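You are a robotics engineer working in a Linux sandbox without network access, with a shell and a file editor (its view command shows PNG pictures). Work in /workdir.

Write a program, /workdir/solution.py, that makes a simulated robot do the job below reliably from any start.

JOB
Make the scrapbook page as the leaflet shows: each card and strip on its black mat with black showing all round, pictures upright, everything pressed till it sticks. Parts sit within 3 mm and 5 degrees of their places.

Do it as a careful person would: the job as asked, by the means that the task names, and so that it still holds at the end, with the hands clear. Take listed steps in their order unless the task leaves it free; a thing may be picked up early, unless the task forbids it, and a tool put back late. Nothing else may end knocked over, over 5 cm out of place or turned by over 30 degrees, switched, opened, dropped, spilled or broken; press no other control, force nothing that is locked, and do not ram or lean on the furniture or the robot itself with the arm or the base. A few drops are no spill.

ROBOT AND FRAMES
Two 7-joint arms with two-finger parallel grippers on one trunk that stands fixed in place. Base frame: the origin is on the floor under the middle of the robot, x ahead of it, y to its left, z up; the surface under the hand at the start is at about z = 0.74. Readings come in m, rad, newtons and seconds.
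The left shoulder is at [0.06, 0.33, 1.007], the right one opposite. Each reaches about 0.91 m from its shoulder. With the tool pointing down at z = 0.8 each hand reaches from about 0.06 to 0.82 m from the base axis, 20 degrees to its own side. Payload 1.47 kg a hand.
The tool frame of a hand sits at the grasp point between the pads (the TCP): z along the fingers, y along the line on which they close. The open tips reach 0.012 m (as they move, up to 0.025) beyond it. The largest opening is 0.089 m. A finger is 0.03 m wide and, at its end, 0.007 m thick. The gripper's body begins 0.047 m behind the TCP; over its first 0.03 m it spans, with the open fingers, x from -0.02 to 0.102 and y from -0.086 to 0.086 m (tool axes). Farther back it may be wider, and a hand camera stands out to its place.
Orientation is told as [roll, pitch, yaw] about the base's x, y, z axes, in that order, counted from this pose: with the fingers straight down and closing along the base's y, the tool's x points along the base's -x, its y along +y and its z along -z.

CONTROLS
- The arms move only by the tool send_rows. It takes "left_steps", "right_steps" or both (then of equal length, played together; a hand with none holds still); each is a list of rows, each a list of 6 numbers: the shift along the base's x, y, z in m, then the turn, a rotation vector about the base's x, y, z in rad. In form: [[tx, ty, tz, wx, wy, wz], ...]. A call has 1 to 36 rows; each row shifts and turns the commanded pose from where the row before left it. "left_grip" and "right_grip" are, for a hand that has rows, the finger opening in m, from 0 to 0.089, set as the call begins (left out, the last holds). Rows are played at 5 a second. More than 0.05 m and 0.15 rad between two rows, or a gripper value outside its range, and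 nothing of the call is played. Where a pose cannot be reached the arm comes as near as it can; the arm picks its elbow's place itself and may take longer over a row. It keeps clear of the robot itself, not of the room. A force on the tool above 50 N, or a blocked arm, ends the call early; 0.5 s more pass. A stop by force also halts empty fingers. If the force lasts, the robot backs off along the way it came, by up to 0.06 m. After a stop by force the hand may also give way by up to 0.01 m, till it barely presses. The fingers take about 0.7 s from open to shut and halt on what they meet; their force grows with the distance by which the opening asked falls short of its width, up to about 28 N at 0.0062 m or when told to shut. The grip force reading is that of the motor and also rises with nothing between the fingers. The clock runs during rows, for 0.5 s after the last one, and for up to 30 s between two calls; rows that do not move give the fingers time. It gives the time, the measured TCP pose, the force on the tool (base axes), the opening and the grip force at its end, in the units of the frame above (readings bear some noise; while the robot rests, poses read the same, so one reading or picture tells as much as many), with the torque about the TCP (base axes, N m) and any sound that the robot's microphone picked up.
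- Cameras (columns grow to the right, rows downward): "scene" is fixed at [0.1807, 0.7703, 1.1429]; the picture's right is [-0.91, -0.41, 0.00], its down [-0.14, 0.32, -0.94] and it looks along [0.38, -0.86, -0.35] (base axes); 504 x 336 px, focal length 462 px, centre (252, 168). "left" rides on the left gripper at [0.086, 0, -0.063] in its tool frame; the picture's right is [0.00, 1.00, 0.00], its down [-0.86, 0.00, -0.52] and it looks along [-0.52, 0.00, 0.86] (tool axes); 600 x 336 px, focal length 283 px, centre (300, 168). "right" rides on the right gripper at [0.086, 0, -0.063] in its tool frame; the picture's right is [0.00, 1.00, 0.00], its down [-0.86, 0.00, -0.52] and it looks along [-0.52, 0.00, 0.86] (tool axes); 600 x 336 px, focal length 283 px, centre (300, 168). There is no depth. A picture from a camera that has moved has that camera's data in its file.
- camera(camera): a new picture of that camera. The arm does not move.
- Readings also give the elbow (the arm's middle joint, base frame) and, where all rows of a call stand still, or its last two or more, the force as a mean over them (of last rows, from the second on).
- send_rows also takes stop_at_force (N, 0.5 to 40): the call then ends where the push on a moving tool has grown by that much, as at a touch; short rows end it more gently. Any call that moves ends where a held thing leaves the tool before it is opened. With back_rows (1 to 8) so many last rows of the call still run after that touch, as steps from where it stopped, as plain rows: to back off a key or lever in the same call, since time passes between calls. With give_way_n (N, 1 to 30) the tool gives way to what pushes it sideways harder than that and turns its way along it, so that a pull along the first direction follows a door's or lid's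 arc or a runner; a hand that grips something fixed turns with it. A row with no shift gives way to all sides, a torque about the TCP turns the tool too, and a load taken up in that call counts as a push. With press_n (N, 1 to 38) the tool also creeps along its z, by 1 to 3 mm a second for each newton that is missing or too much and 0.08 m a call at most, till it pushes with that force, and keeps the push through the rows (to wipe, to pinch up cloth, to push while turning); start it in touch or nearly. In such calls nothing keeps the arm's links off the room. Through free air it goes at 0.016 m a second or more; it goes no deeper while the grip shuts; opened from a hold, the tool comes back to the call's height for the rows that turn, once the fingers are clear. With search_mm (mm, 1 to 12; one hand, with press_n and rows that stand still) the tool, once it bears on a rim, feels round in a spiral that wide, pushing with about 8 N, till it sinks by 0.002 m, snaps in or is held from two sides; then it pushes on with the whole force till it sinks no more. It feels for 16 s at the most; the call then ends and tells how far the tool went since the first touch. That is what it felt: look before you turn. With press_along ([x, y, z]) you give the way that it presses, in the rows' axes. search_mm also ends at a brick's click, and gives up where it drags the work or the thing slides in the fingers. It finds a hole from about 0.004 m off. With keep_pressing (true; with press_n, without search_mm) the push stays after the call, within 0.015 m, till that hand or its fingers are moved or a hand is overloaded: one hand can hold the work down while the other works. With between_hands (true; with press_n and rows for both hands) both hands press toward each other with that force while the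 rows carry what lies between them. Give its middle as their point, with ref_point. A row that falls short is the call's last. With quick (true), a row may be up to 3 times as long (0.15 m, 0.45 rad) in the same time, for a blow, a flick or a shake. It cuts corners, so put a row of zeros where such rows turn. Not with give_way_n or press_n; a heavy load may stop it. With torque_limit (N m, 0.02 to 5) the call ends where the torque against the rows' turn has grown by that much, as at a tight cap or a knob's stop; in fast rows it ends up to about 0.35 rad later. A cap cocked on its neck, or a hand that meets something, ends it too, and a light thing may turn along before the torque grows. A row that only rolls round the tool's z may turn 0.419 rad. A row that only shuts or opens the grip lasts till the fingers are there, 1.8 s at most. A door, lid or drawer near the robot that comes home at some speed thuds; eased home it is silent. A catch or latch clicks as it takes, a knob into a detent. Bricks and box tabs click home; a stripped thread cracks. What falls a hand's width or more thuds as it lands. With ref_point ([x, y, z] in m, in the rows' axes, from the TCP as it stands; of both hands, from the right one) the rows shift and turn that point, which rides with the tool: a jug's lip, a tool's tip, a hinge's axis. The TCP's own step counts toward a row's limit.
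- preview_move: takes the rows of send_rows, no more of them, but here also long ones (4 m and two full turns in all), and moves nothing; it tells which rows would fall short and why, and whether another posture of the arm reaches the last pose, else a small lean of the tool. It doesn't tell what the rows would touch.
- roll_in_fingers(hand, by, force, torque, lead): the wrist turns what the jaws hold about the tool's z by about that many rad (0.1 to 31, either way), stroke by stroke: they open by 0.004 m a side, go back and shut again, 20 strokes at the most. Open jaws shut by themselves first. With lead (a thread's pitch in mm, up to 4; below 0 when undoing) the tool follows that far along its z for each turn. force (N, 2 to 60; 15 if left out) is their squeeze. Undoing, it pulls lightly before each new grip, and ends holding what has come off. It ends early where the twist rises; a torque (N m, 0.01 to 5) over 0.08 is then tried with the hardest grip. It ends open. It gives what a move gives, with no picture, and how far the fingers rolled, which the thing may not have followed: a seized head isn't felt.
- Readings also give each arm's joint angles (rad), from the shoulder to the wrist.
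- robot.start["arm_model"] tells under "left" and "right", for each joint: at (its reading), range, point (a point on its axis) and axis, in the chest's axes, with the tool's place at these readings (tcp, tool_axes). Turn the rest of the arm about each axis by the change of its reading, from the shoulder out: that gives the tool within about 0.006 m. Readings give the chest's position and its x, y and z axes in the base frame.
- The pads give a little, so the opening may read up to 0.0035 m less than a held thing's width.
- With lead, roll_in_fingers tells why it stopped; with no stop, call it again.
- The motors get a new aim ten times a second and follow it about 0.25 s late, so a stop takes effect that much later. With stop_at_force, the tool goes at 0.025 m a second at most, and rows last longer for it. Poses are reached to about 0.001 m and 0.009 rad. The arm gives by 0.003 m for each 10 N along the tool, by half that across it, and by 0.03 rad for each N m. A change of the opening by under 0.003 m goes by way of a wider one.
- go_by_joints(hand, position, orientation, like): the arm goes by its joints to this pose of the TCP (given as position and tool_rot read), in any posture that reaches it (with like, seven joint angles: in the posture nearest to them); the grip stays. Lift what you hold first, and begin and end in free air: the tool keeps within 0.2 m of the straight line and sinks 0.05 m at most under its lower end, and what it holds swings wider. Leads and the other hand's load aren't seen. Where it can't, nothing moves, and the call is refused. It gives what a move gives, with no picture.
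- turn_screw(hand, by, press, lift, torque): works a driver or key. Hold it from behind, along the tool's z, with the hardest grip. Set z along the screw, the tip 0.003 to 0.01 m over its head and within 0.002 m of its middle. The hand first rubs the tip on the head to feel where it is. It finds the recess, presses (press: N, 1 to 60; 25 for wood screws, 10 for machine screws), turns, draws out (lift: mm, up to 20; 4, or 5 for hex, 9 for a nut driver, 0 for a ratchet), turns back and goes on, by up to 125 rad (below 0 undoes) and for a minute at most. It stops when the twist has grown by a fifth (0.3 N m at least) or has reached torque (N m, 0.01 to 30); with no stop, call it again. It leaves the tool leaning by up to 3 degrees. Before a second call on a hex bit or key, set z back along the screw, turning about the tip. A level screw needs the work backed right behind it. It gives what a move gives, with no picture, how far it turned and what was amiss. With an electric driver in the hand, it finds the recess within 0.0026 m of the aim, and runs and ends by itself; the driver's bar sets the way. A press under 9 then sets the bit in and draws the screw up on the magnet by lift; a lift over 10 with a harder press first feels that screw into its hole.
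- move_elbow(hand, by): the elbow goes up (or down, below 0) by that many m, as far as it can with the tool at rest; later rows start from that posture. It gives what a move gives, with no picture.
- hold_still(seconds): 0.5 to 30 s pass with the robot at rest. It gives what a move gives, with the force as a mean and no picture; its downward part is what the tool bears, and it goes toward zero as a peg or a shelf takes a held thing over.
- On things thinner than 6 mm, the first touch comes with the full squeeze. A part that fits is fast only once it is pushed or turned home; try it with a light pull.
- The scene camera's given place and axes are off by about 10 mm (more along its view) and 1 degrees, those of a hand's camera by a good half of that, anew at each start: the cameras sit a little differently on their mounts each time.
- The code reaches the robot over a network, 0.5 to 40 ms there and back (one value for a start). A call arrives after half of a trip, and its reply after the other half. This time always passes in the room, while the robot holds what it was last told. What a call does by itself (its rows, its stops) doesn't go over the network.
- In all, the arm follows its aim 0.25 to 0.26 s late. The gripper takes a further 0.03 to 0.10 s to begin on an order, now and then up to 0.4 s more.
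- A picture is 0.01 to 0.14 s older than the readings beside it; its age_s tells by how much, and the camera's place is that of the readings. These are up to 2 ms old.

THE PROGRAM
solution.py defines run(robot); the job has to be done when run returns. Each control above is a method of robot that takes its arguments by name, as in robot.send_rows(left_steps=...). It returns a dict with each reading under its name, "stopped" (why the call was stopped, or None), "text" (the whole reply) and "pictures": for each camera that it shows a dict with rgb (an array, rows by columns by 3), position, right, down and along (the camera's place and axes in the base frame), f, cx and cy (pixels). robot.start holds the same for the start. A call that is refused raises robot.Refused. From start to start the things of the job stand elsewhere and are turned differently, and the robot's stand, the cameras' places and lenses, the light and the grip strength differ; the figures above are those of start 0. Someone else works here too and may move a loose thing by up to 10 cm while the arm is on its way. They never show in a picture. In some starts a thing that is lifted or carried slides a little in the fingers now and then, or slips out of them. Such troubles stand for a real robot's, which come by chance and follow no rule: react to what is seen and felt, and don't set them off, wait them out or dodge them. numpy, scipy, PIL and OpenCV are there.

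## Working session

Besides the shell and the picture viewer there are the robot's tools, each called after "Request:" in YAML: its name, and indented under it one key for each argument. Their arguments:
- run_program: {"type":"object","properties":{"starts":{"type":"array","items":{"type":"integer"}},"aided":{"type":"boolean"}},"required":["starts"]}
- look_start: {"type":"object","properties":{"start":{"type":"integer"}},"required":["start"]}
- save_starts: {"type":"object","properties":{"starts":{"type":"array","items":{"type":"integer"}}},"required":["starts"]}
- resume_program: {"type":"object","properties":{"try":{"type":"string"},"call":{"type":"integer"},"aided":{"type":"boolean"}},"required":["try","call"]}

Start 0 reads:
t: 0.0
left_position: [0.41, 0.2147, 1.0551]
left_tool_rot: [0.0, 0.0, 0.0]
left_ft_force: [-0.3, 0.3, 0.9]
left_wrist_torque: [0.0, -0.02, -0.01]
left_width: 0.0889
left_finger_force: 0.0
left_joint angles: [0.653, -0.393, -0.276, 2.159, -0.106, 1.363, -2.721]
left_elbow: [0.0183, 0.3798, 1.2966]
right_position: [0.5333, -0.2446, 0.9794]
right_tool_rot: [0.0, 0.0, 0.0]
right_ft_force: [-0.1, -0.6, -0.1]
right_wrist_torque: [-0.02, 0.02, 0.01]
right_width: 0.0889
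right_finger_force: 0.0
right_joint angles: [-1.229, 0.37, 1.562, 1.955, -0.396, 1.21, -2.662]
right_elbow: [0.1464, -0.4119, 1.2821]
chest position: [-0.0001, 0.0001, 1.0071]
chest axes: [[1.0, 0.0004, 0.0], [-0.0004, 1.0, 0.0], [0.0, 0.0, 1.0]]
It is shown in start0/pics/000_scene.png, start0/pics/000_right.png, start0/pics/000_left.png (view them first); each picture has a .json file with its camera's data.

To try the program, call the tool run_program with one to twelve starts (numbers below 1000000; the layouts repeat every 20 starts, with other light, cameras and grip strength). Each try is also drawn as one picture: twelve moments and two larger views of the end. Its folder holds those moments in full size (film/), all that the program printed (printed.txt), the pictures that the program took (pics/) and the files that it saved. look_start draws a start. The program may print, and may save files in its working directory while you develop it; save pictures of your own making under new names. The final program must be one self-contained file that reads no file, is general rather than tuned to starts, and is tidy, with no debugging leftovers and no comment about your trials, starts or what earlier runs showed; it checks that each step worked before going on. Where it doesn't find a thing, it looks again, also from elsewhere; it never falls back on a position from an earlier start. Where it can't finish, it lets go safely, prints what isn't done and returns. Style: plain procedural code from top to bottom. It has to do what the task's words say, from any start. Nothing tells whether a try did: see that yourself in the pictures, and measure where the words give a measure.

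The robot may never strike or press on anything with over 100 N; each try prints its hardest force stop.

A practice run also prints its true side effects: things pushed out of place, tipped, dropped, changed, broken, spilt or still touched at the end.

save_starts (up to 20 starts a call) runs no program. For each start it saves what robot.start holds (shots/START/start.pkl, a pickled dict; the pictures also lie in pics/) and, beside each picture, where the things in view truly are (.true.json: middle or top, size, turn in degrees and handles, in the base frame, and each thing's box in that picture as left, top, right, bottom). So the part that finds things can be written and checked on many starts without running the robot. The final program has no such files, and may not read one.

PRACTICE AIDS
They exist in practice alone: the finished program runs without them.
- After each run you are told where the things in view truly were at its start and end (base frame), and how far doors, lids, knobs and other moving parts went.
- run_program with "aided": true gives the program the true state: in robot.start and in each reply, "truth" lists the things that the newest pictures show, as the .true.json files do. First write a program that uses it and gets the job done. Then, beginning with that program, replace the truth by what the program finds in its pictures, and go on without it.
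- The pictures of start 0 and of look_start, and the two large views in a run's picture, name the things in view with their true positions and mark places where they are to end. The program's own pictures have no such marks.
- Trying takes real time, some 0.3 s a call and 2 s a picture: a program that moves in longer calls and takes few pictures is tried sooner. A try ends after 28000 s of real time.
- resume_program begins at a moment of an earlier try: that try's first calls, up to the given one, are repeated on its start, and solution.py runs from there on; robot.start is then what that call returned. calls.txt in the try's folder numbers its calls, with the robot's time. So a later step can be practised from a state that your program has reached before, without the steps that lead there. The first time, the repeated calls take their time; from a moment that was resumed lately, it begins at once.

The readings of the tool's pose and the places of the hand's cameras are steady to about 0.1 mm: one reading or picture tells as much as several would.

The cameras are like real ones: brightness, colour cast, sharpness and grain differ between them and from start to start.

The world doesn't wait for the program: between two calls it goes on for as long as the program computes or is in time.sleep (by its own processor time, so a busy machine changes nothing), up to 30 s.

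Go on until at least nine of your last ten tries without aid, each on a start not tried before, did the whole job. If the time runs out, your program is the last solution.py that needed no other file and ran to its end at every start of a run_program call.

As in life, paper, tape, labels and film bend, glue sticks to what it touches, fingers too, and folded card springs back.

```bash
cd /workdir; ls -laR . | head -50; cat start0/pics/*.json
```

```text
.:
total 16
drwxr-xr-x  4 agent agent 4096 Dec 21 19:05 .
drwxr-xr-x 22 root  root  4096 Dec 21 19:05 ..
drwxr-xr-x  2 agent agent 4096 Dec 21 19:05 pics
drwxr-xr-x  3 agent agent 4096 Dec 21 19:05 start0

./pics:
total 8
drwxr-xr-x 2 agent agent 4096 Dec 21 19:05 .
drwxr-xr-x 4 agent agent 4096 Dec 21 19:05 ..

./start0:
total 12
drwxr-xr-x 3 agent agent 4096 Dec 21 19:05 .
drwxr-xr-x 4 agent agent 4096 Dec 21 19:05 ..
drwxr-xr-x 2 agent agent 4096 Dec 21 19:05 pics

./start0/pics:
total 872
drwxr-xr-x 2 agent agent   4096 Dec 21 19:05 .
drwxr-xr-x 3 agent agent   4096 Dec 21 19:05 ..
-rw-r--r-- 1 agent agent    196 Jan  1  1970 000_left.json
-rw-r--r-- 1 agent agent 280360 Jan  1  1970 000_left.png
-rw-r--r-- 1 agent agent    197 Jan  1  1970 000_right.json
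-rw-r--r-- 1 agent agent 332165 Jan  1  1970 000_right.png
-rw-r--r-- 1 agent agent    197 Jan  1  1970 000_scene.json
-rw-r--r-- 1 agent agent 253192 Jan  1  1970 000_scene.png
{"position": [0.3237, 0.2154, 1.1175], "right": [0.0007, 1.0, 0.0004], "down": [0.8561, -0.0008, 0.5168], "along": [0.5168, -0.0001, -0.8561], "f": 283.0, "cx": 300.0, "cy": 168.0, "age_s": 0.039}{"position": [0.4481, -0.2446, 1.0431], "right": [0.0009, 1.0, 0.0003], "down": [0.8555, -0.0009, 0.5178], "along": [0.5178, -0.0002, -0.8555], "f": 283.0, "cx": 300.0, "cy": 168.0, "age_s": 0.046}{"position": [0.1807, 0.7703, 1.1429], "right": [-0.914, -0.4058, 0.0], "down": [-0.1416, 0.3189, -0.9371], "along": [0.3803, -0.8565, -0.349], "f": 461.6, "cx": 252.0, "cy": 168.0, "age_s": 0.091}
```

View /workdir/start0/pics/000_scene.png

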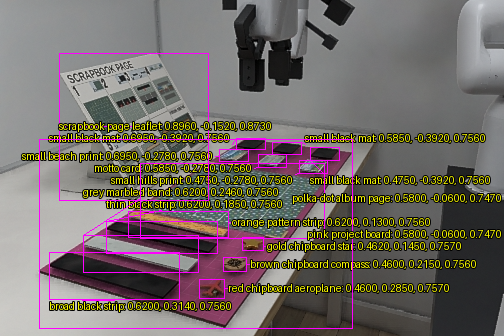

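View /workdir/start0/pics/000_right.png

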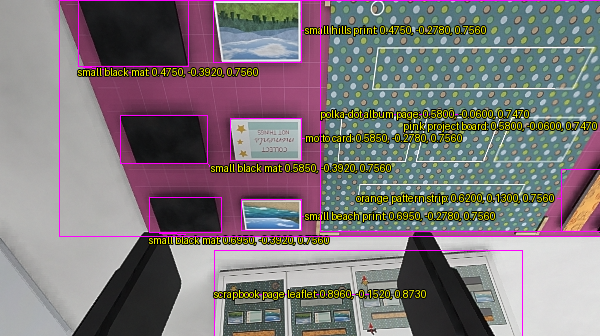

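View /workdir/start0/pics/000_left.png

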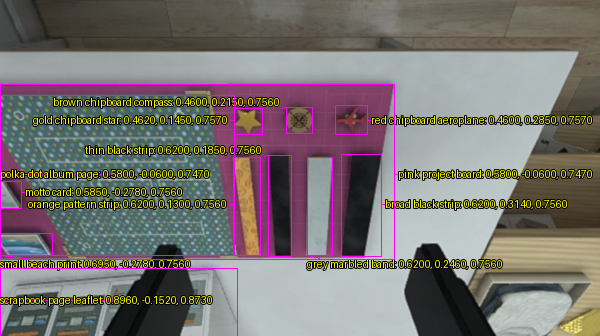

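Request:
save_starts:
  starts: [0,1,2,3,4,5,6,7,8,9,10,11,12,13,14,15,16,17,18,19]

```text
shots/0: start.pkl, pics/000_scene.true.json, pics/000_right.true.json, pics/000_left.true.json
shots/1: start.pkl, pics/000_scene.true.json, pics/000_right.true.json, pics/000_left.true.json
shots/2: start.pkl, pics/000_scene.true.json, pics/000_right.true.json, pics/000_left.true.json
shots/3: start.pkl, pics/000_scene.true.json, pics/000_right.true.json, pics/000_left.true.json
shots/4: start.pkl, pics/000_scene.true.json, pics/000_right.true.json, pics/000_left.true.json
shots/5: start.pkl, pics/000_scene.true.json, pics/000_right.true.json, pics/000_left.true.json
shots/6: start.pkl, pics/000_scene.true.json, pics/000_right.true.json, pics/000_left.true.json
shots/7: start.pkl, pics/000_scene.true.json, pics/000_right.true.json, pics/000_left.true.json
shots/8: start.pkl, pics/000_scene.true.json, pics/000_right.true.json, pics/000_left.true.json
shots/9: start.pkl, pics/000_scene.true.json, pics/000_right.true.json, pics/000_left.true.json
shots/10: start.pkl, pics/000_scene.true.json, pics/000_right.true.json, pics/000_left.true.json
shots/11: start.pkl, pics/000_scene.true.json, pics/000_right.true.json, pics/000_left.true.json
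shots/12: start.pkl, pics/000_scene.true.json, pics/000_right.true.json, pics/000_left.true.json
shots/13: start.pkl, pics/000_scene.true.json, pics/000_right.true.json, pics/000_left.true.json
shots/14: start.pkl, pics/000_scene.true.json, pics/000_right.true.json, pics/000_left.true.json
shots/15: start.pkl, pics/000_scene.true.json, pics/000_right.true.json, pics/000_left.true.json
shots/16: start.pkl, pics/000_scene.true.json, pics/000_right.true.json, pics/000_left.true.json
shots/17: start.pkl, pics/000_scene.true.json, pics/000_right.true.json, pics/000_left.true.json
shots/18: start.pkl, pics/000_scene.true.json, pics/000_right.true.json, pics/000_left.true.json
shots/19: start.pkl, pics/000_scene.true.json, pics/000_right.true.json, pics/000_left.true.json
```

```bash
cd /workdir; ls -R shots | head -40; nproc; free -g; python3 -c "import cv2,scipy,numpy;print(cv2.__version__,scipy.__version__,numpy.__version__)"; pip list 2>/dev/null
```

```text
shots:
0
1
10
11
12
13
14
15
16
17
18
19
2
3
4
5
6
7
8
9

shots/0:
pics
start.pkl

shots/0/pics:
000_left.json
000_left.png
000_left.true.json
000_right.json
000_right.png
000_right.true.json
000_scene.json
000_scene.png
000_scene.true.json

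shots/1:
pics
start.pkl
2
               total        used        free      shared  buff/cache   available
Mem:               3           0           3           0           0           3
Swap:              0           0           0
4.12.0 1.16.1 2.3.5
```

```bash
cd /workdir; cat shots/0/pics/000_scene.true.json; echo; python3 -c "
import pickle
d=pickle.load(open('shots/0/start.pkl','rb'))
for k,v in d.items():
    if k=='pictures':
        for c,p in v.items(): print(c,{a:(b.shape if a=='rgb' else b) for a,b in p.items()})
    else: print(k,v)
"
```

```text
{"time_s": 0.0, "things": [{"name": "thin black strip", "centre": [0.62, 0.185, 0.756], "size": [0.211, 0.03, 0.004], "yaw": 0.0, "tilt": 0, "foot_top_z": [0.754, 0.758], "box": [106, 221, 217, 253]}, {"name": "orange pattern strip", "centre": [0.62, 0.13, 0.756], "size": [0.204, 0.023, 0.004], "yaw": 0.0, "tilt": 0, "foot_top_z": [0.754, 0.758], "box": [128, 211, 228, 237]}, {"name": "small black mat", "centre": [0.695, -0.392, 0.756], "size": [0.083, 0.058, 0.004], "yaw": -90.0, "tilt": 0, "foot_top_z": [0.754, 0.758], "box": [236, 138, 265, 149]}, {"name": "small beach print", "centre": [0.695, -0.278, 0.756], "size": [0.076, 0.051, 0.004], "yaw": -90.0, "tilt": 0, "foot_top_z": [0.754, 0.758], "box": [219, 149, 248, 161]}, {"name": "small black mat", "centre": [0.585, -0.392, 0.756], "size": [0.083, 0.058, 0.004], "yaw": -90.0, "tilt": 0, "foot_top_z": [0.754, 0.758], "box": [272, 142, 301, 154]}, {"name": "motto card", "centre": [0.585, -0.278, 0.756], "size": [0.076, 0.051, 0.004], "yaw": -90.0, "tilt": 0, "foot_top_z": [0.754, 0.758], "box": [258, 154, 286, 167]}, {"name": "small black mat", "centre": [0.475, -0.392, 0.756], "size": [0.083, 0.058, 0.004], "yaw": -90.0, "tilt": 0, "foot_top_z": [0.754, 0.758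], "box": [310, 147, 339, 160]}, {"name": "small hills print", "centre": [0.475, -0.278, 0.756], "size": [0.076, 0.051, 0.004], "yaw": -90.0, "tilt": 0, "foot_top_z": [0.754, 0.758], "box": [299, 160, 327, 173]}, {"name": "broad black strip", "centre": [0.62, 0.314, 0.756], "size": [0.211, 0.042, 0.004], "yaw": 0.0, "tilt": 0, "foot_top_z": [0.754, 0.758], "box": [49, 252, 179, 299]}, {"name": "grey marbled band", "centre": [0.62, 0.246, 0.756], "size": [0.204, 0.035, 0.004], "yaw": 0.0, "tilt": 0, "foot_top_z": [0.754, 0.758], "box": [83, 235, 198, 272]}, {"name": "gold chipboard star", "centre": [0.462, 0.145, 0.757], "size": [0.038, 0.036, 0.005], "yaw": -90.0, "tilt": 0, "foot_top_z": [0.754, 0.759], "box": [242, 237, 263, 250]}, {"name": "brown chipboard compass", "centre": [0.46, 0.215, 0.756], "size": [0.036, 0.036, 0.004], "yaw": -90.0, "tilt": 0, "foot_top_z": [0.754, 0.758], "box": [223, 257, 246, 271]}, {"name": "red chipboard aeroplane", "centre": [0.46, 0.285, 0.757], "size": [0.042, 0.039, 0.005], "yaw": -90.0, "tilt": 0, "foot_top_z": [0.754, 0.759], "box": [199, 279, 224, 298]}, {"name": "polka-dot album page", "centre": [0.58, -0.06, 0.747], "size": [0.305, 0.305, 0.002], "yaw": -90.0, "tilt": 0, "foot_top_z": [0.746, 0.748], "box": [140, 163, 324, 238]}, {"name": "pink project board", "centre": [0.58, -0.06, 0.747], "size": [0.8, 0.33, 0.014], "yaw": -90.0, "tilt": 0, "foot_top_z": [0.74, 0.754], "box": [39, 139, 352, 328]}, {"name": "scrapbook page leaflet", "centre": [0.896, -0.152, 0.873], "size": [0.42, 0.193, 0.265], "yaw": -83.0, "tilt": 0, "foot_top_z": [0.74, 1.005], "box": [59, 53, 208, 200]}]}
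stopped None
text t: 0.0
left_position: [0.41, 0.2147, 1.0551]
left_tool_rot: [0.0, 0.0, 0.0]
left_ft_force: [-0.3, 0.3, 0.9]
left_wrist_torque: [0.0, -0.02, -0.01]
left_width: 0.0889
left_finger_force: 0.0
left_joint angles: [0.653, -0.393, -0.276, 2.159, -0.106, 1.363, -2.721]
left_elbow: [0.0183, 0.3798, 1.2966]
right_position: [0.5333, -0.2446, 0.9794]
right_tool_rot: [0.0, 0.0, 0.0]
right_ft_force: [-0.1, -0.6, -0.1]
right_wrist_torque: [-0.02, 0.02, 0.01]
right_width: 0.0889
right_finger_force: 0.0
right_joint angles: [-1.229, 0.37, 1.562, 1.955, -0.396, 1.21, -2.662]
right_elbow: [0.1464, -0.4119, 1.2821]
chest position: [-0.0001, 0.0001, 1.0071]
chest axes: [[1.0, 0.0004, 0.0], [-0.0004, 1.0, 0.0], [0.0, 0.0, 1.0]]
t 0.0
left_position [0.41, 0.2147, 1.0551]
left_tool_rot [0.0, 0.0, 0.0]
left_ft_force [-0.3, 0.3, 0.9]
left_wrist_torque [0.0, -0.02, -0.01]
left_width 0.0889
left_finger_force 0.0
left_joint angles [0.653, -0.393, -0.276, 2.159, -0.106, 1.363, -2.721]
left_elbow [0.0183, 0.3798, 1.2966]
right_position [0.5333, -0.2446, 0.9794]
right_tool_rot [0.0, 0.0, 0.0]
right_ft_force [-0.1, -0.6, -0.1]
right_wrist_torque [-0.02, 0.02, 0.01]
right_width 0.0889
right_finger_force 0.0
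right_joint angles [-1.229, 0.37, 1.562, 1.955, -0.396, 1.21, -2.662]
right_elbow [0.1464, -0.4119, 1.2821]
chest position [-0.0001, 0.0001, 1.0071]
chest axes [[1.0, 0.0004, 0.0], [-0.0004, 1.0, 0.0], [0.0, 0.0, 1.0]]
scene {'position': array([0.1807, 0.7703, 1.1429]), 'right': array([-0.914 , -0.4058,  0.    ]), 'down': array([-0.1416,  0.3189, -0.9371]), 'along': array([ 0.3803, -0.8565, -0.349 ]), 'f': 461.6, 'cx': 252.0, 'cy': 168.0, 'age_s': 0.091, 'rgb': (336, 504, 3)}
right {'position': array([ 0.4481, -0.2446,  1.0431]), 'right': array([9.e-04, 1.e+00, 3.e-04]), 'down': array([ 0.8555, -0.0009,  0.5178]), 'along': array([ 5.178e-01, -2.000e-04, -8.555e-01]), 'f': 283.0, 'cx': 300.0, 'cy': 168.0, 'age_s': 0.046, 'rgb': (336, 600, 3)}
left {'position': array([0.3237, 0.2154, 1.1175]), 'right': array([7.e-04, 1.e+00, 4.e-04]), 'down': array([ 8.561e-01, -8.000e-04,  5.168e-01]), 'along': array([ 5.168e-01, -1.000e-04, -8.561e-01]), 'f': 283.0, 'cx': 300.0, 'cy': 168.0, 'age_s': 0.039, 'rgb': (336, 600, 3)}
arm_model {'left': {'at': [0.65328, -0.39252, -0.27559, 2.1595, -0.10647, 1.3624, -2.72132], 'range': [[-3.05433, 3.05433], [-2.02458, 2.05949], [-3.05433, 3.05433], [-0.05236, 3.15905], [-3.05433, 3.05433], [-1.65806, 3.10669], [-3.05433, 3.05433]], 'point': [[0.06, 0.33, 0.0], [0.06, 0.33, 0.0], [-0.029, 0.3981, 0.2707], [0.0168, 0.3811, 0.29], [0.3407, 0.2455, 0.2946], [0.3407, 0.2455, 0.2946], [0.4101, 0.2145, 0.1976]], 'axis': [[0.0, 0.0, -1.0], [0.6078, 0.7941, 0.0], [0.3037, -0.2325, -0.924], [0.3852, 0.9169, -0.1041], [-0.8934, 0.3988, 0.2069], [0.4076, 0.9131, 0.0], [0.0001, 0.0, 1.0]], 'slides': [False, False, False, False, False, False, False], 'tcp': [0.4101, 0.2145, 0.0478], 'tool_axes': [[-1.0, -0.0005, 0.0001], [-0.0005, 1.0, 0.0], [-0.0001, 0.0, -1.0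]]}, 'right': {'at': [-1.22941, 0.37001, 1.56277, 1.95512, -0.39689, 1.21021, -2.66233], 'range': [[-3.05433, 3.05433], [-2.02458, 2.05949], [-3.05433, 3.05433], [-0.05236, 3.15905], [-3.05433, 3.05433], [-1.65806, 3.10669], [-3.05433, 3.05433]], 'point': [[0.06, -0.33, 0.0], [0.06, -0.33, 0.0], [0.0955, -0.4298, 0.2732], [0.1451, -0.4126, 0.273], [0.4656, -0.2798, 0.2193], [0.4656, -0.2798, 0.2193], [0.5331, -0.2447, 0.1223]], 'axis': [[0.0, 0.0, 1.0], [0.9423, 0.3348, 0.0], [0.121, -0.3407, 0.9323], [-0.3046, 0.8812, 0.3616], [0.8304, 0.4316, -0.3523], [-0.4612, 0.8873, -0.0002], [0.0006, 0.0001, -1.0]], 'slides': [False, False, False, False, False, False, False], 'tcp': [0.5332, -0.2447, -0.0275], 'tool_axes': [[-1.0, -0.0001, -0.0006], [-0.0001, 1.0, 0.0001], [0.0006, 0.0001, -1.0]]}}
```

```bash
cd /workdir; mkdir -p v; python3 -c "
from PIL import Image
for c in ['scene','left','right']:
    im=Image.open(f'shots/0/pics/000_{c}.png'); im.resize((im.width*3,im.height*3),Image.LANCZOS).save(f'v/{c}.png')
"
```

```text
(no output)
```

View /workdir/v/scene.png

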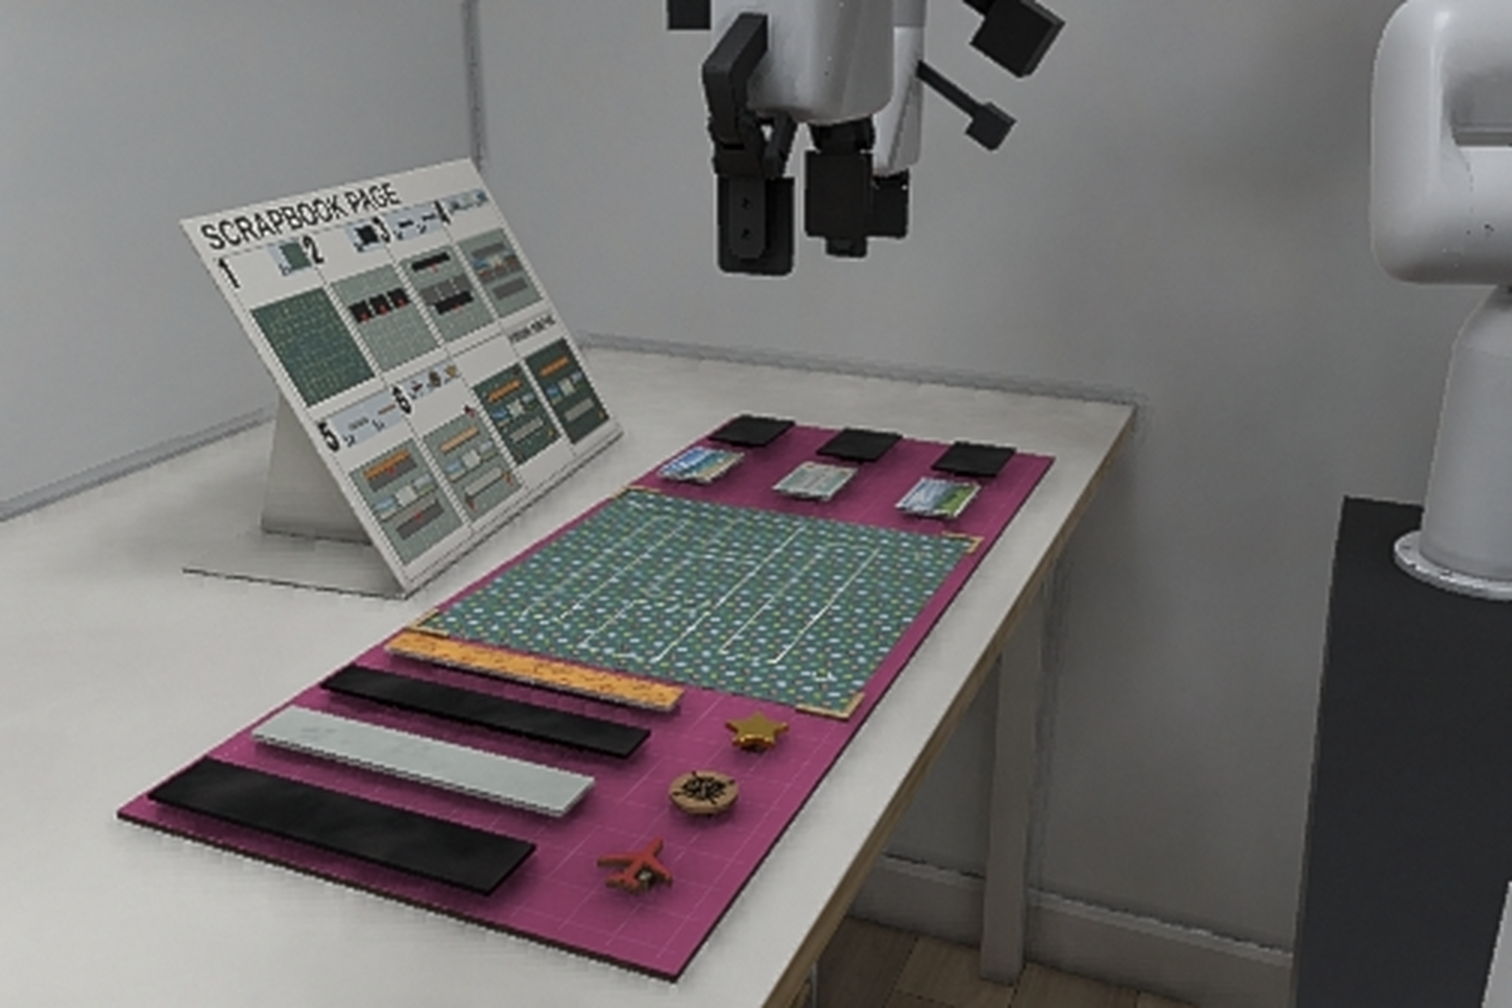

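View /workdir/v/right.png

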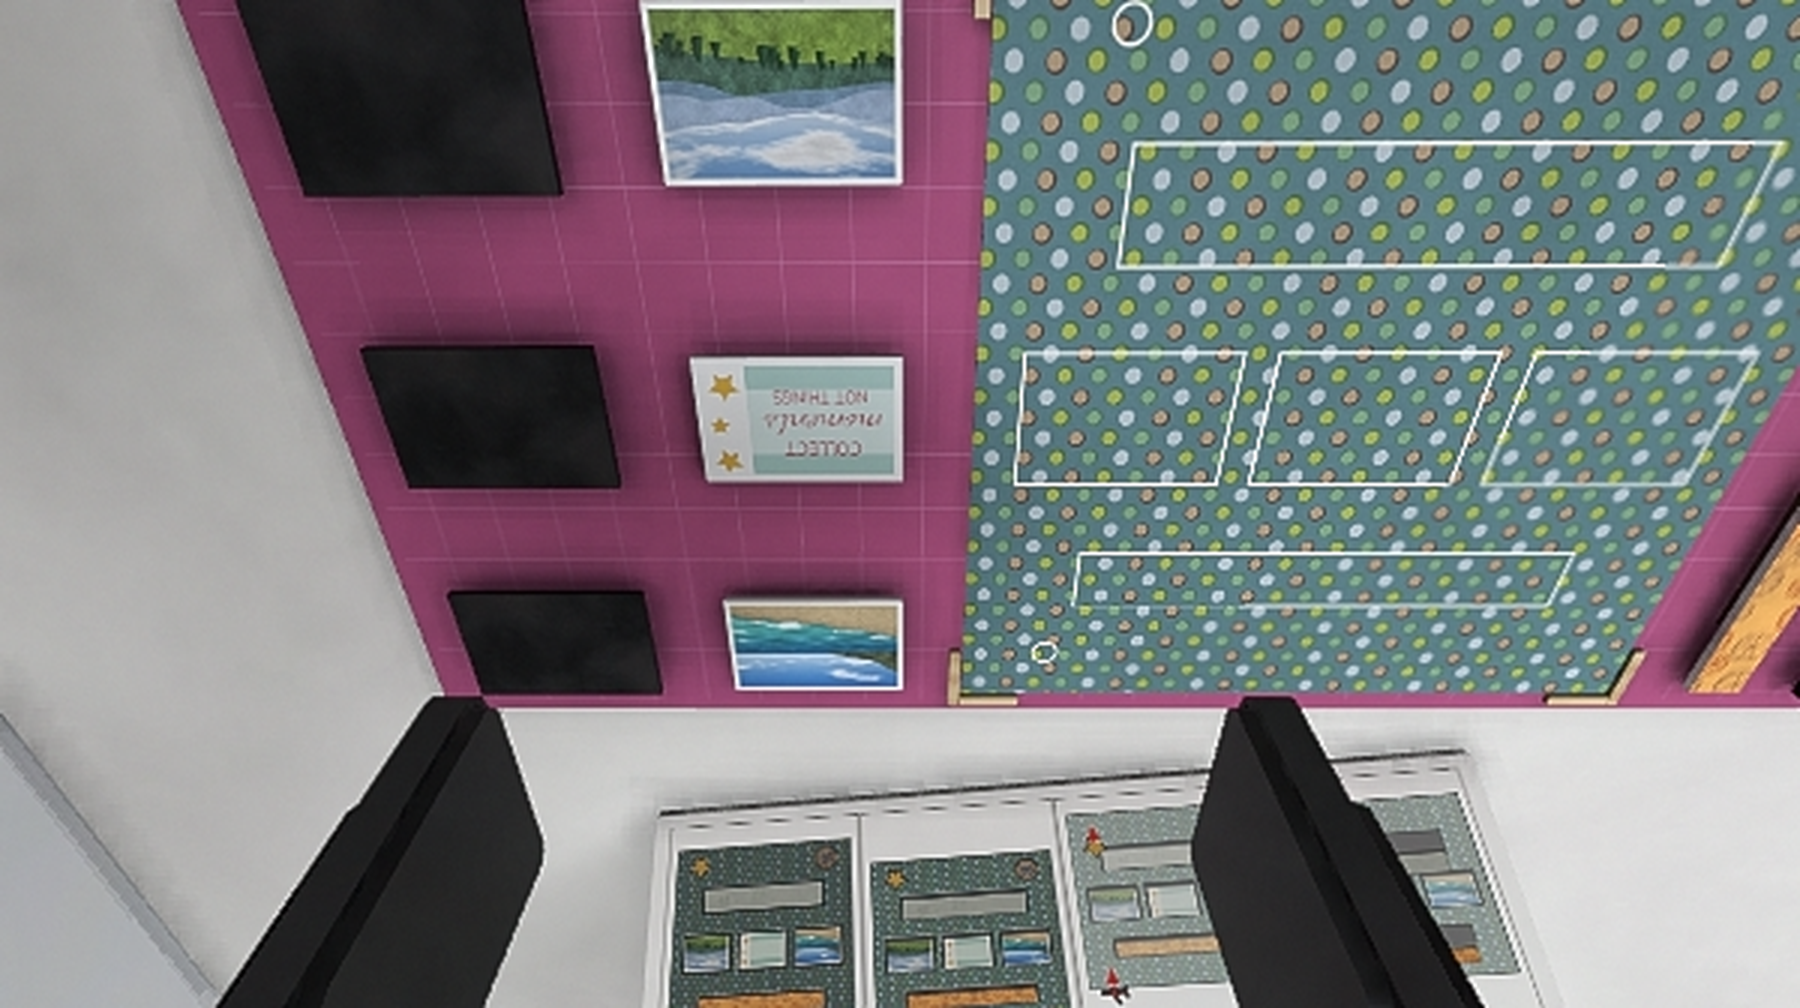

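View /workdir/v/left.png

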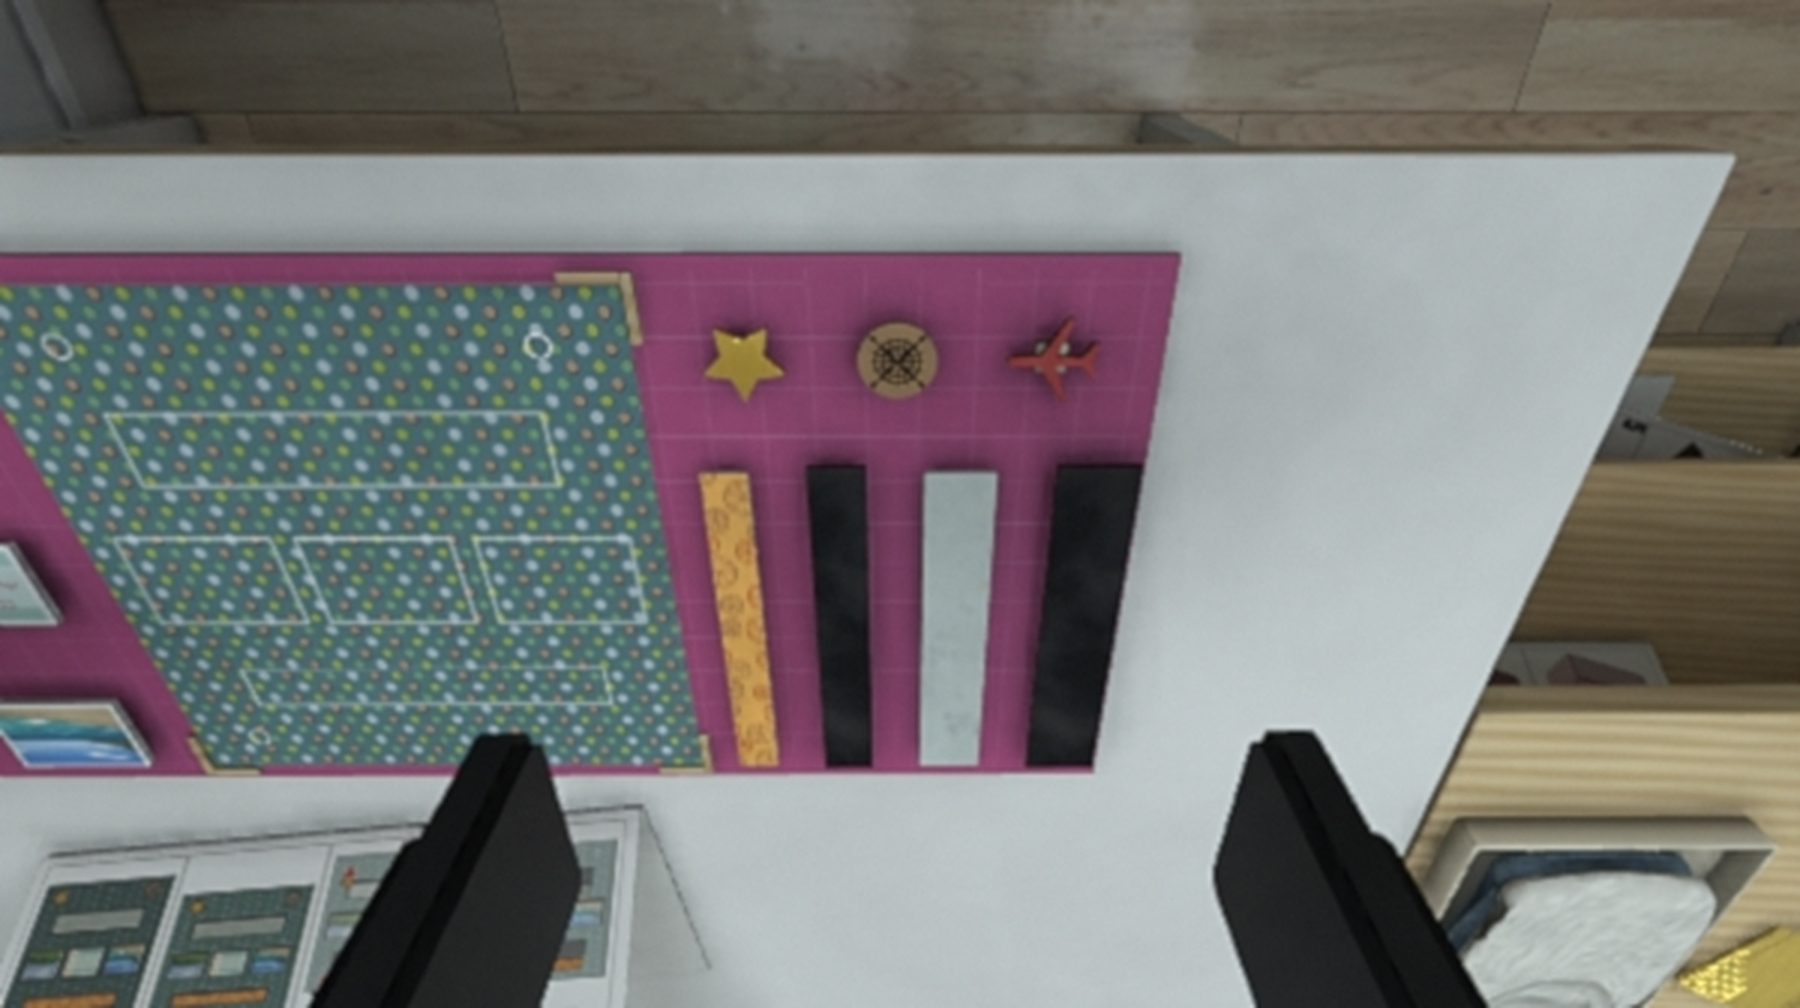

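```bash
cd /workdir; python3 -c "
from PIL import Image
for c in ['scene','left','right']:
  for part in range(2):
    ims=[Image.open(f'shots/{i}/pics/000_{c}.png') for i in range(part*10,part*10+10)]
    w,h=ims[0].size
    M=Image.new('RGB',(w*3,h*4))
    for i,im in enumerate(ims): M.paste(im,((i%3)*w,(i//3)*h))
    M.save(f'v/all_{c}{part}.png')
import json
for i in range(20):
    T={}
    print('---',i)
    for t in json.load(open(f'shots/{i}/pics/000_scene.true.json'))['things']:
        print('  ',t['name'],t['centre'],t['size'],t['yaw'],t['foot_top_z']) if i<4 or 'page' in t['name'] or 'board' ==t['name'][-5:] else None
"
```

```text
--- 0
   thin black strip [0.62, 0.185, 0.756] [0.211, 0.03, 0.004] 0.0 [0.754, 0.758]
   orange pattern strip [0.62, 0.13, 0.756] [0.204, 0.023, 0.004] 0.0 [0.754, 0.758]
   small black mat [0.695, -0.392, 0.756] [0.083, 0.058, 0.004] -90.0 [0.754, 0.758]
   small beach print [0.695, -0.278, 0.756] [0.076, 0.051, 0.004] -90.0 [0.754, 0.758]
   small black mat [0.585, -0.392, 0.756] [0.083, 0.058, 0.004] -90.0 [0.754, 0.758]
   motto card [0.585, -0.278, 0.756] [0.076, 0.051, 0.004] -90.0 [0.754, 0.758]
   small black mat [0.475, -0.392, 0.756] [0.083, 0.058, 0.004] -90.0 [0.754, 0.758]
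   small hills print [0.475, -0.278, 0.756] [0.076, 0.051, 0.004] -90.0 [0.754, 0.758]
   broad black strip [0.62, 0.314, 0.756] [0.211, 0.042, 0.004] 0.0 [0.754, 0.758]
   grey marbled band [0.62, 0.246, 0.756] [0.204, 0.035, 0.004] 0.0 [0.754, 0.758]
   gold chipboard star [0.462, 0.145, 0.757] [0.038, 0.036, 0.005] -90.0 [0.754, 0.759]
   brown chipboard compass [0.46, 0.215, 0.756] [0.036, 0.036, 0.004] -90.0 [0.754, 0.758]
   red chipboard aeroplane [0.46, 0.285, 0.757] [0.042, 0.039, 0.005] -90.0 [0.754, 0.759]
   polka-dot album page [0.58, -0.06, 0.747] [0.305, 0.305, 0.002] -90.0 [0.746, 0.748]
   pink project board [0.58, -0.06, 0.747] [0.8, 0.33, 0.014] -90.0 [0.74, 0.754]
   scrapbook page leaflet [0.896, -0.152, 0.873] [0.42, 0.193, 0.265] -83.0 [0.74, 1.005]
--- 1
   thin black strip [0.42, 0.135, 0.756] [0.211, 0.03, 0.004] 0.0 [0.754, 0.758]
   orange pattern strip [0.42, 0.08, 0.756] [0.204, 0.023, 0.004] 0.0 [0.754, 0.758]
   small black mat [0.495, -0.442, 0.756] [0.083, 0.058, 0.004] -90.0 [0.754, 0.758]
   small beach print [0.495, -0.328, 0.756] [0.076, 0.051, 0.004] -90.0 [0.754, 0.758]
   small black mat [0.385, -0.442, 0.756] [0.083, 0.058, 0.004] -90.0 [0.754, 0.758]
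   motto card [0.385, -0.328, 0.756] [0.076, 0.051, 0.004] -90.0 [0.754, 0.758]
   small black mat [0.275, -0.442, 0.756] [0.083, 0.058, 0.004] -90.0 [0.754, 0.758]
   small hills print [0.275, -0.328, 0.756] [0.076, 0.051, 0.004] -90.0 [0.754, 0.758]
   broad black strip [0.42, 0.264, 0.756] [0.211, 0.042, 0.004] 0.0 [0.754, 0.758]
   grey marbled band [0.42, 0.196, 0.756] [0.204, 0.035, 0.004] 0.0 [0.754, 0.758]
   gold chipboard star [0.262, 0.095, 0.757] [0.038, 0.036, 0.005] -90.0 [0.754, 0.759]
   brown chipboard compass [0.26, 0.165, 0.756] [0.036, 0.036, 0.004] -90.0 [0.754, 0.758]
   red chipboard aeroplane [0.26, 0.235, 0.757] [0.042, 0.039, 0.005] -90.0 [0.754, 0.759]
   polka-dot album page [0.38, -0.11, 0.747] [0.305, 0.305, 0.002] -90.0 [0.746, 0.748]
   pink project board [0.38, -0.11, 0.747] [0.8, 0.33, 0.014] -90.0 [0.74, 0.754]
   scrapbook page leaflet [0.712, -0.187, 0.873] [0.42, 0.193, 0.265] -88.0 [0.74, 1.005]
--- 2
   thin black strip [0.57, 0.285, 0.756] [0.211, 0.03, 0.004] 0.0 [0.754, 0.758]
   orange pattern strip [0.57, 0.23, 0.756] [0.204, 0.023, 0.004] 0.0 [0.754, 0.758]
   small black mat [0.645, -0.292, 0.756] [0.083, 0.058, 0.004] -90.0 [0.754, 0.758]
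   small beach print [0.645, -0.178, 0.756] [0.076, 0.051, 0.004] -90.0 [0.754, 0.758]
   small black mat [0.535, -0.292, 0.756] [0.083, 0.058, 0.004] -90.0 [0.754, 0.758]
   motto card [0.535, -0.178, 0.756] [0.076, 0.051, 0.004] -90.0 [0.754, 0.758]
   small black mat [0.425, -0.292, 0.756] [0.083, 0.058, 0.004] -90.0 [0.754, 0.758]
   small hills print [0.425, -0.178, 0.756] [0.076, 0.051, 0.004] -90.0 [0.754, 0.758]
   broad black strip [0.57, 0.414, 0.756] [0.211, 0.042, 0.004] 0.0 [0.754, 0.758]
   grey marbled band [0.57, 0.346, 0.756] [0.204, 0.035, 0.004] 0.0 [0.754, 0.758]
   gold chipboard star [0.412, 0.245, 0.757] [0.038, 0.036, 0.005] -90.0 [0.754, 0.759]
   brown chipboard compass [0.41, 0.315, 0.756] [0.036, 0.036, 0.004] -90.0 [0.754, 0.758]
   red chipboard aeroplane [0.41, 0.385, 0.757] [0.042, 0.039, 0.005] -90.0 [0.754, 0.759]
   polka-dot album page [0.53, 0.04, 0.747] [0.305, 0.305, 0.002] -90.0 [0.746, 0.748]
   pink project board [0.53, 0.04, 0.747] [0.8, 0.33, 0.014] -90.0 [0.74, 0.754]
--- 3
   thin black strip [0.62, 0.285, 0.756] [0.211, 0.03, 0.004] 0.0 [0.754, 0.758]
   orange pattern strip [0.62, 0.23, 0.756] [0.204, 0.023, 0.004] 0.0 [0.754, 0.758]
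   small black mat [0.695, -0.292, 0.756] [0.083, 0.058, 0.004] -90.0 [0.754, 0.758]
   small beach print [0.695, -0.178, 0.756] [0.076, 0.051, 0.004] -90.0 [0.754, 0.758]
   small black mat [0.585, -0.292, 0.756] [0.083, 0.058, 0.004] -90.0 [0.754, 0.758]
   motto card [0.585, -0.178, 0.756] [0.076, 0.051, 0.004] -90.0 [0.754, 0.758]
   small black mat [0.475, -0.292, 0.756] [0.083, 0.058, 0.004] -90.0 [0.754, 0.758]
   small hills print [0.475, -0.178, 0.756] [0.076, 0.051, 0.004] -90.0 [0.754, 0.758]
   broad black strip [0.62, 0.414, 0.756] [0.211, 0.042, 0.004] 0.0 [0.754, 0.758]
   grey marbled band [0.62, 0.346, 0.756] [0.204, 0.035, 0.004] 0.0 [0.754, 0.758]
   gold chipboard star [0.462, 0.245, 0.757] [0.038, 0.036, 0.005] -90.0 [0.754, 0.759]
   brown chipboard compass [0.46, 0.315, 0.756] [0.036, 0.036, 0.004] -90.0 [0.754, 0.758]
   red chipboard aeroplane [0.46, 0.385, 0.757] [0.042, 0.039, 0.005] -90.0 [0.754, 0.759]
   polka-dot album page [0.58, 0.04, 0.747] [0.305, 0.305, 0.002] -90.0 [0.746, 0.748]
   pink project board [0.58, 0.04, 0.747] [0.8, 0.33, 0.014] -90.0 [0.74, 0.754]
--- 4
   polka-dot album page [0.53, -0.01, 0.747] [0.305, 0.305, 0.002] -90.0 [0.746, 0.748]
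   pink project board [0.53, -0.01, 0.747] [0.8, 0.33, 0.014] -90.0 [0.74, 0.754]
--- 5
   polka-dot album page [0.53, 0.04, 0.747] [0.305, 0.305, 0.002] -90.0 [0.746, 0.748]
   pink project board [0.53, 0.04, 0.747] [0.8, 0.33, 0.014] -90.0 [0.74, 0.754]
--- 6
   polka-dot album page [0.53, -0.06, 0.747] [0.305, 0.305, 0.002] -90.0 [0.746, 0.748]
   pink project board [0.53, -0.06, 0.747] [0.8, 0.33, 0.014] -90.0 [0.74, 0.754]
--- 7
   polka-dot album page [0.58, 0.09, 0.747] [0.305, 0.305, 0.002] -90.0 [0.746, 0.748]
   pink project board [0.58, 0.09, 0.747] [0.8, 0.33, 0.014] -90.0 [0.74, 0.754]
--- 8
   polka-dot album page [0.38, 0.09, 0.747] [0.305, 0.305, 0.002] -90.0 [0.746, 0.748]
   pink project board [0.38, 0.09, 0.747] [0.8, 0.33, 0.014] -90.0 [0.74, 0.754]
   scrapbook page leaflet [0.695, 0.121, 0.873] [0.42, 0.193, 0.265] -100.0 [0.74, 1.005]
--- 9
   polka-dot album page [0.43, 0.04, 0.747] [0.305, 0.305, 0.002] -90.0 [0.746, 0.748]
   pink project board [0.43, 0.04, 0.747] [0.8, 0.33, 0.014] -90.0 [0.74, 0.754]
   scrapbook page leaflet [0.745, 0.088, 0.873] [0.42, 0.193, 0.265] -88.0 [0.74, 1.005]
--- 10
   polka-dot album page [0.53, 0.09, 0.747] [0.305, 0.305, 0.002] -90.0 [0.746, 0.748]
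   pink project board [0.53, 0.09, 0.747] [0.8, 0.33, 0.014] -90.0 [0.74, 0.754]
--- 11
   polka-dot album page [0.43, 0.04, 0.747] [0.305, 0.305, 0.002] -90.0 [0.746, 0.748]
   pink project board [0.43, 0.04, 0.747] [0.8, 0.33, 0.014] -90.0 [0.74, 0.754]
   scrapbook page leaflet [0.744, -0.002, 0.873] [0.42, 0.193, 0.265] -96.0 [0.74, 1.005]
--- 12
   polka-dot album page [0.48, -0.06, 0.747] [0.305, 0.305, 0.002] -90.0 [0.746, 0.748]
   pink project board [0.48, -0.06, 0.747] [0.8, 0.33, 0.014] -90.0 [0.74, 0.754]
   scrapbook page leaflet [0.81, -0.024, 0.873] [0.42, 0.193, 0.265] -92.0 [0.74, 1.005]
--- 13
   polka-dot album page [0.38, 0.04, 0.747] [0.305, 0.305, 0.002] -90.0 [0.746, 0.748]
   pink project board [0.38, 0.04, 0.747] [0.8, 0.33, 0.014] -90.0 [0.74, 0.754]
   scrapbook page leaflet [0.707, 0.044, 0.873] [0.42, 0.193, 0.265] -89.0 [0.74, 1.005]
--- 14
   polka-dot album page [0.58, -0.06, 0.747] [0.305, 0.305, 0.002] -90.0 [0.746, 0.748]
   pink project board [0.58, -0.06, 0.747] [0.8, 0.33, 0.014] -90.0 [0.74, 0.754]
--- 15
   polka-dot album page [0.48, -0.01, 0.747] [0.305, 0.305, 0.002] -90.0 [0.746, 0.748]
   pink project board [0.48, -0.01, 0.747] [0.8, 0.33, 0.014] -90.0 [0.74, 0.754]
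   scrapbook page leaflet [0.783, -0.106, 0.873] [0.42, 0.193, 0.265] -93.0 [0.74, 1.005]
--- 16
   polka-dot album page [0.48, 0.09, 0.747] [0.305, 0.305, 0.002] -90.0 [0.746, 0.748]
   pink project board [0.48, 0.09, 0.747] [0.8, 0.33, 0.014] -90.0 [0.74, 0.754]
   scrapbook page leaflet [0.781, 0.216, 0.873] [0.42, 0.193, 0.265] -93.0 [0.74, 1.005]
--- 17
   polka-dot album page [0.53, -0.06, 0.747] [0.305, 0.305, 0.002] -90.0 [0.746, 0.748]
   pink project board [0.53, -0.06, 0.747] [0.8, 0.33, 0.014] -90.0 [0.74, 0.754]
--- 18
   polka-dot album page [0.58, -0.01, 0.747] [0.305, 0.305, 0.002] -90.0 [0.746, 0.748]
   pink project board [0.58, -0.01, 0.747] [0.8, 0.33, 0.014] -90.0 [0.74, 0.754]
   scrapbook page leaflet [0.885, 0.052, 0.873] [0.42, 0.193, 0.265] -95.0 [0.74, 1.005]
--- 19
   polka-dot album page [0.38, 0.09, 0.747] [0.305, 0.305, 0.002] -90.0 [0.746, 0.748]
   pink project board [0.38, 0.09, 0.747] [0.8, 0.33, 0.014] -90.0 [0.74, 0.754]
   scrapbook page leaflet [0.706, 0.126, 0.873] [0.42, 0.193, 0.265] -101.0 [0.74, 1.005]
```

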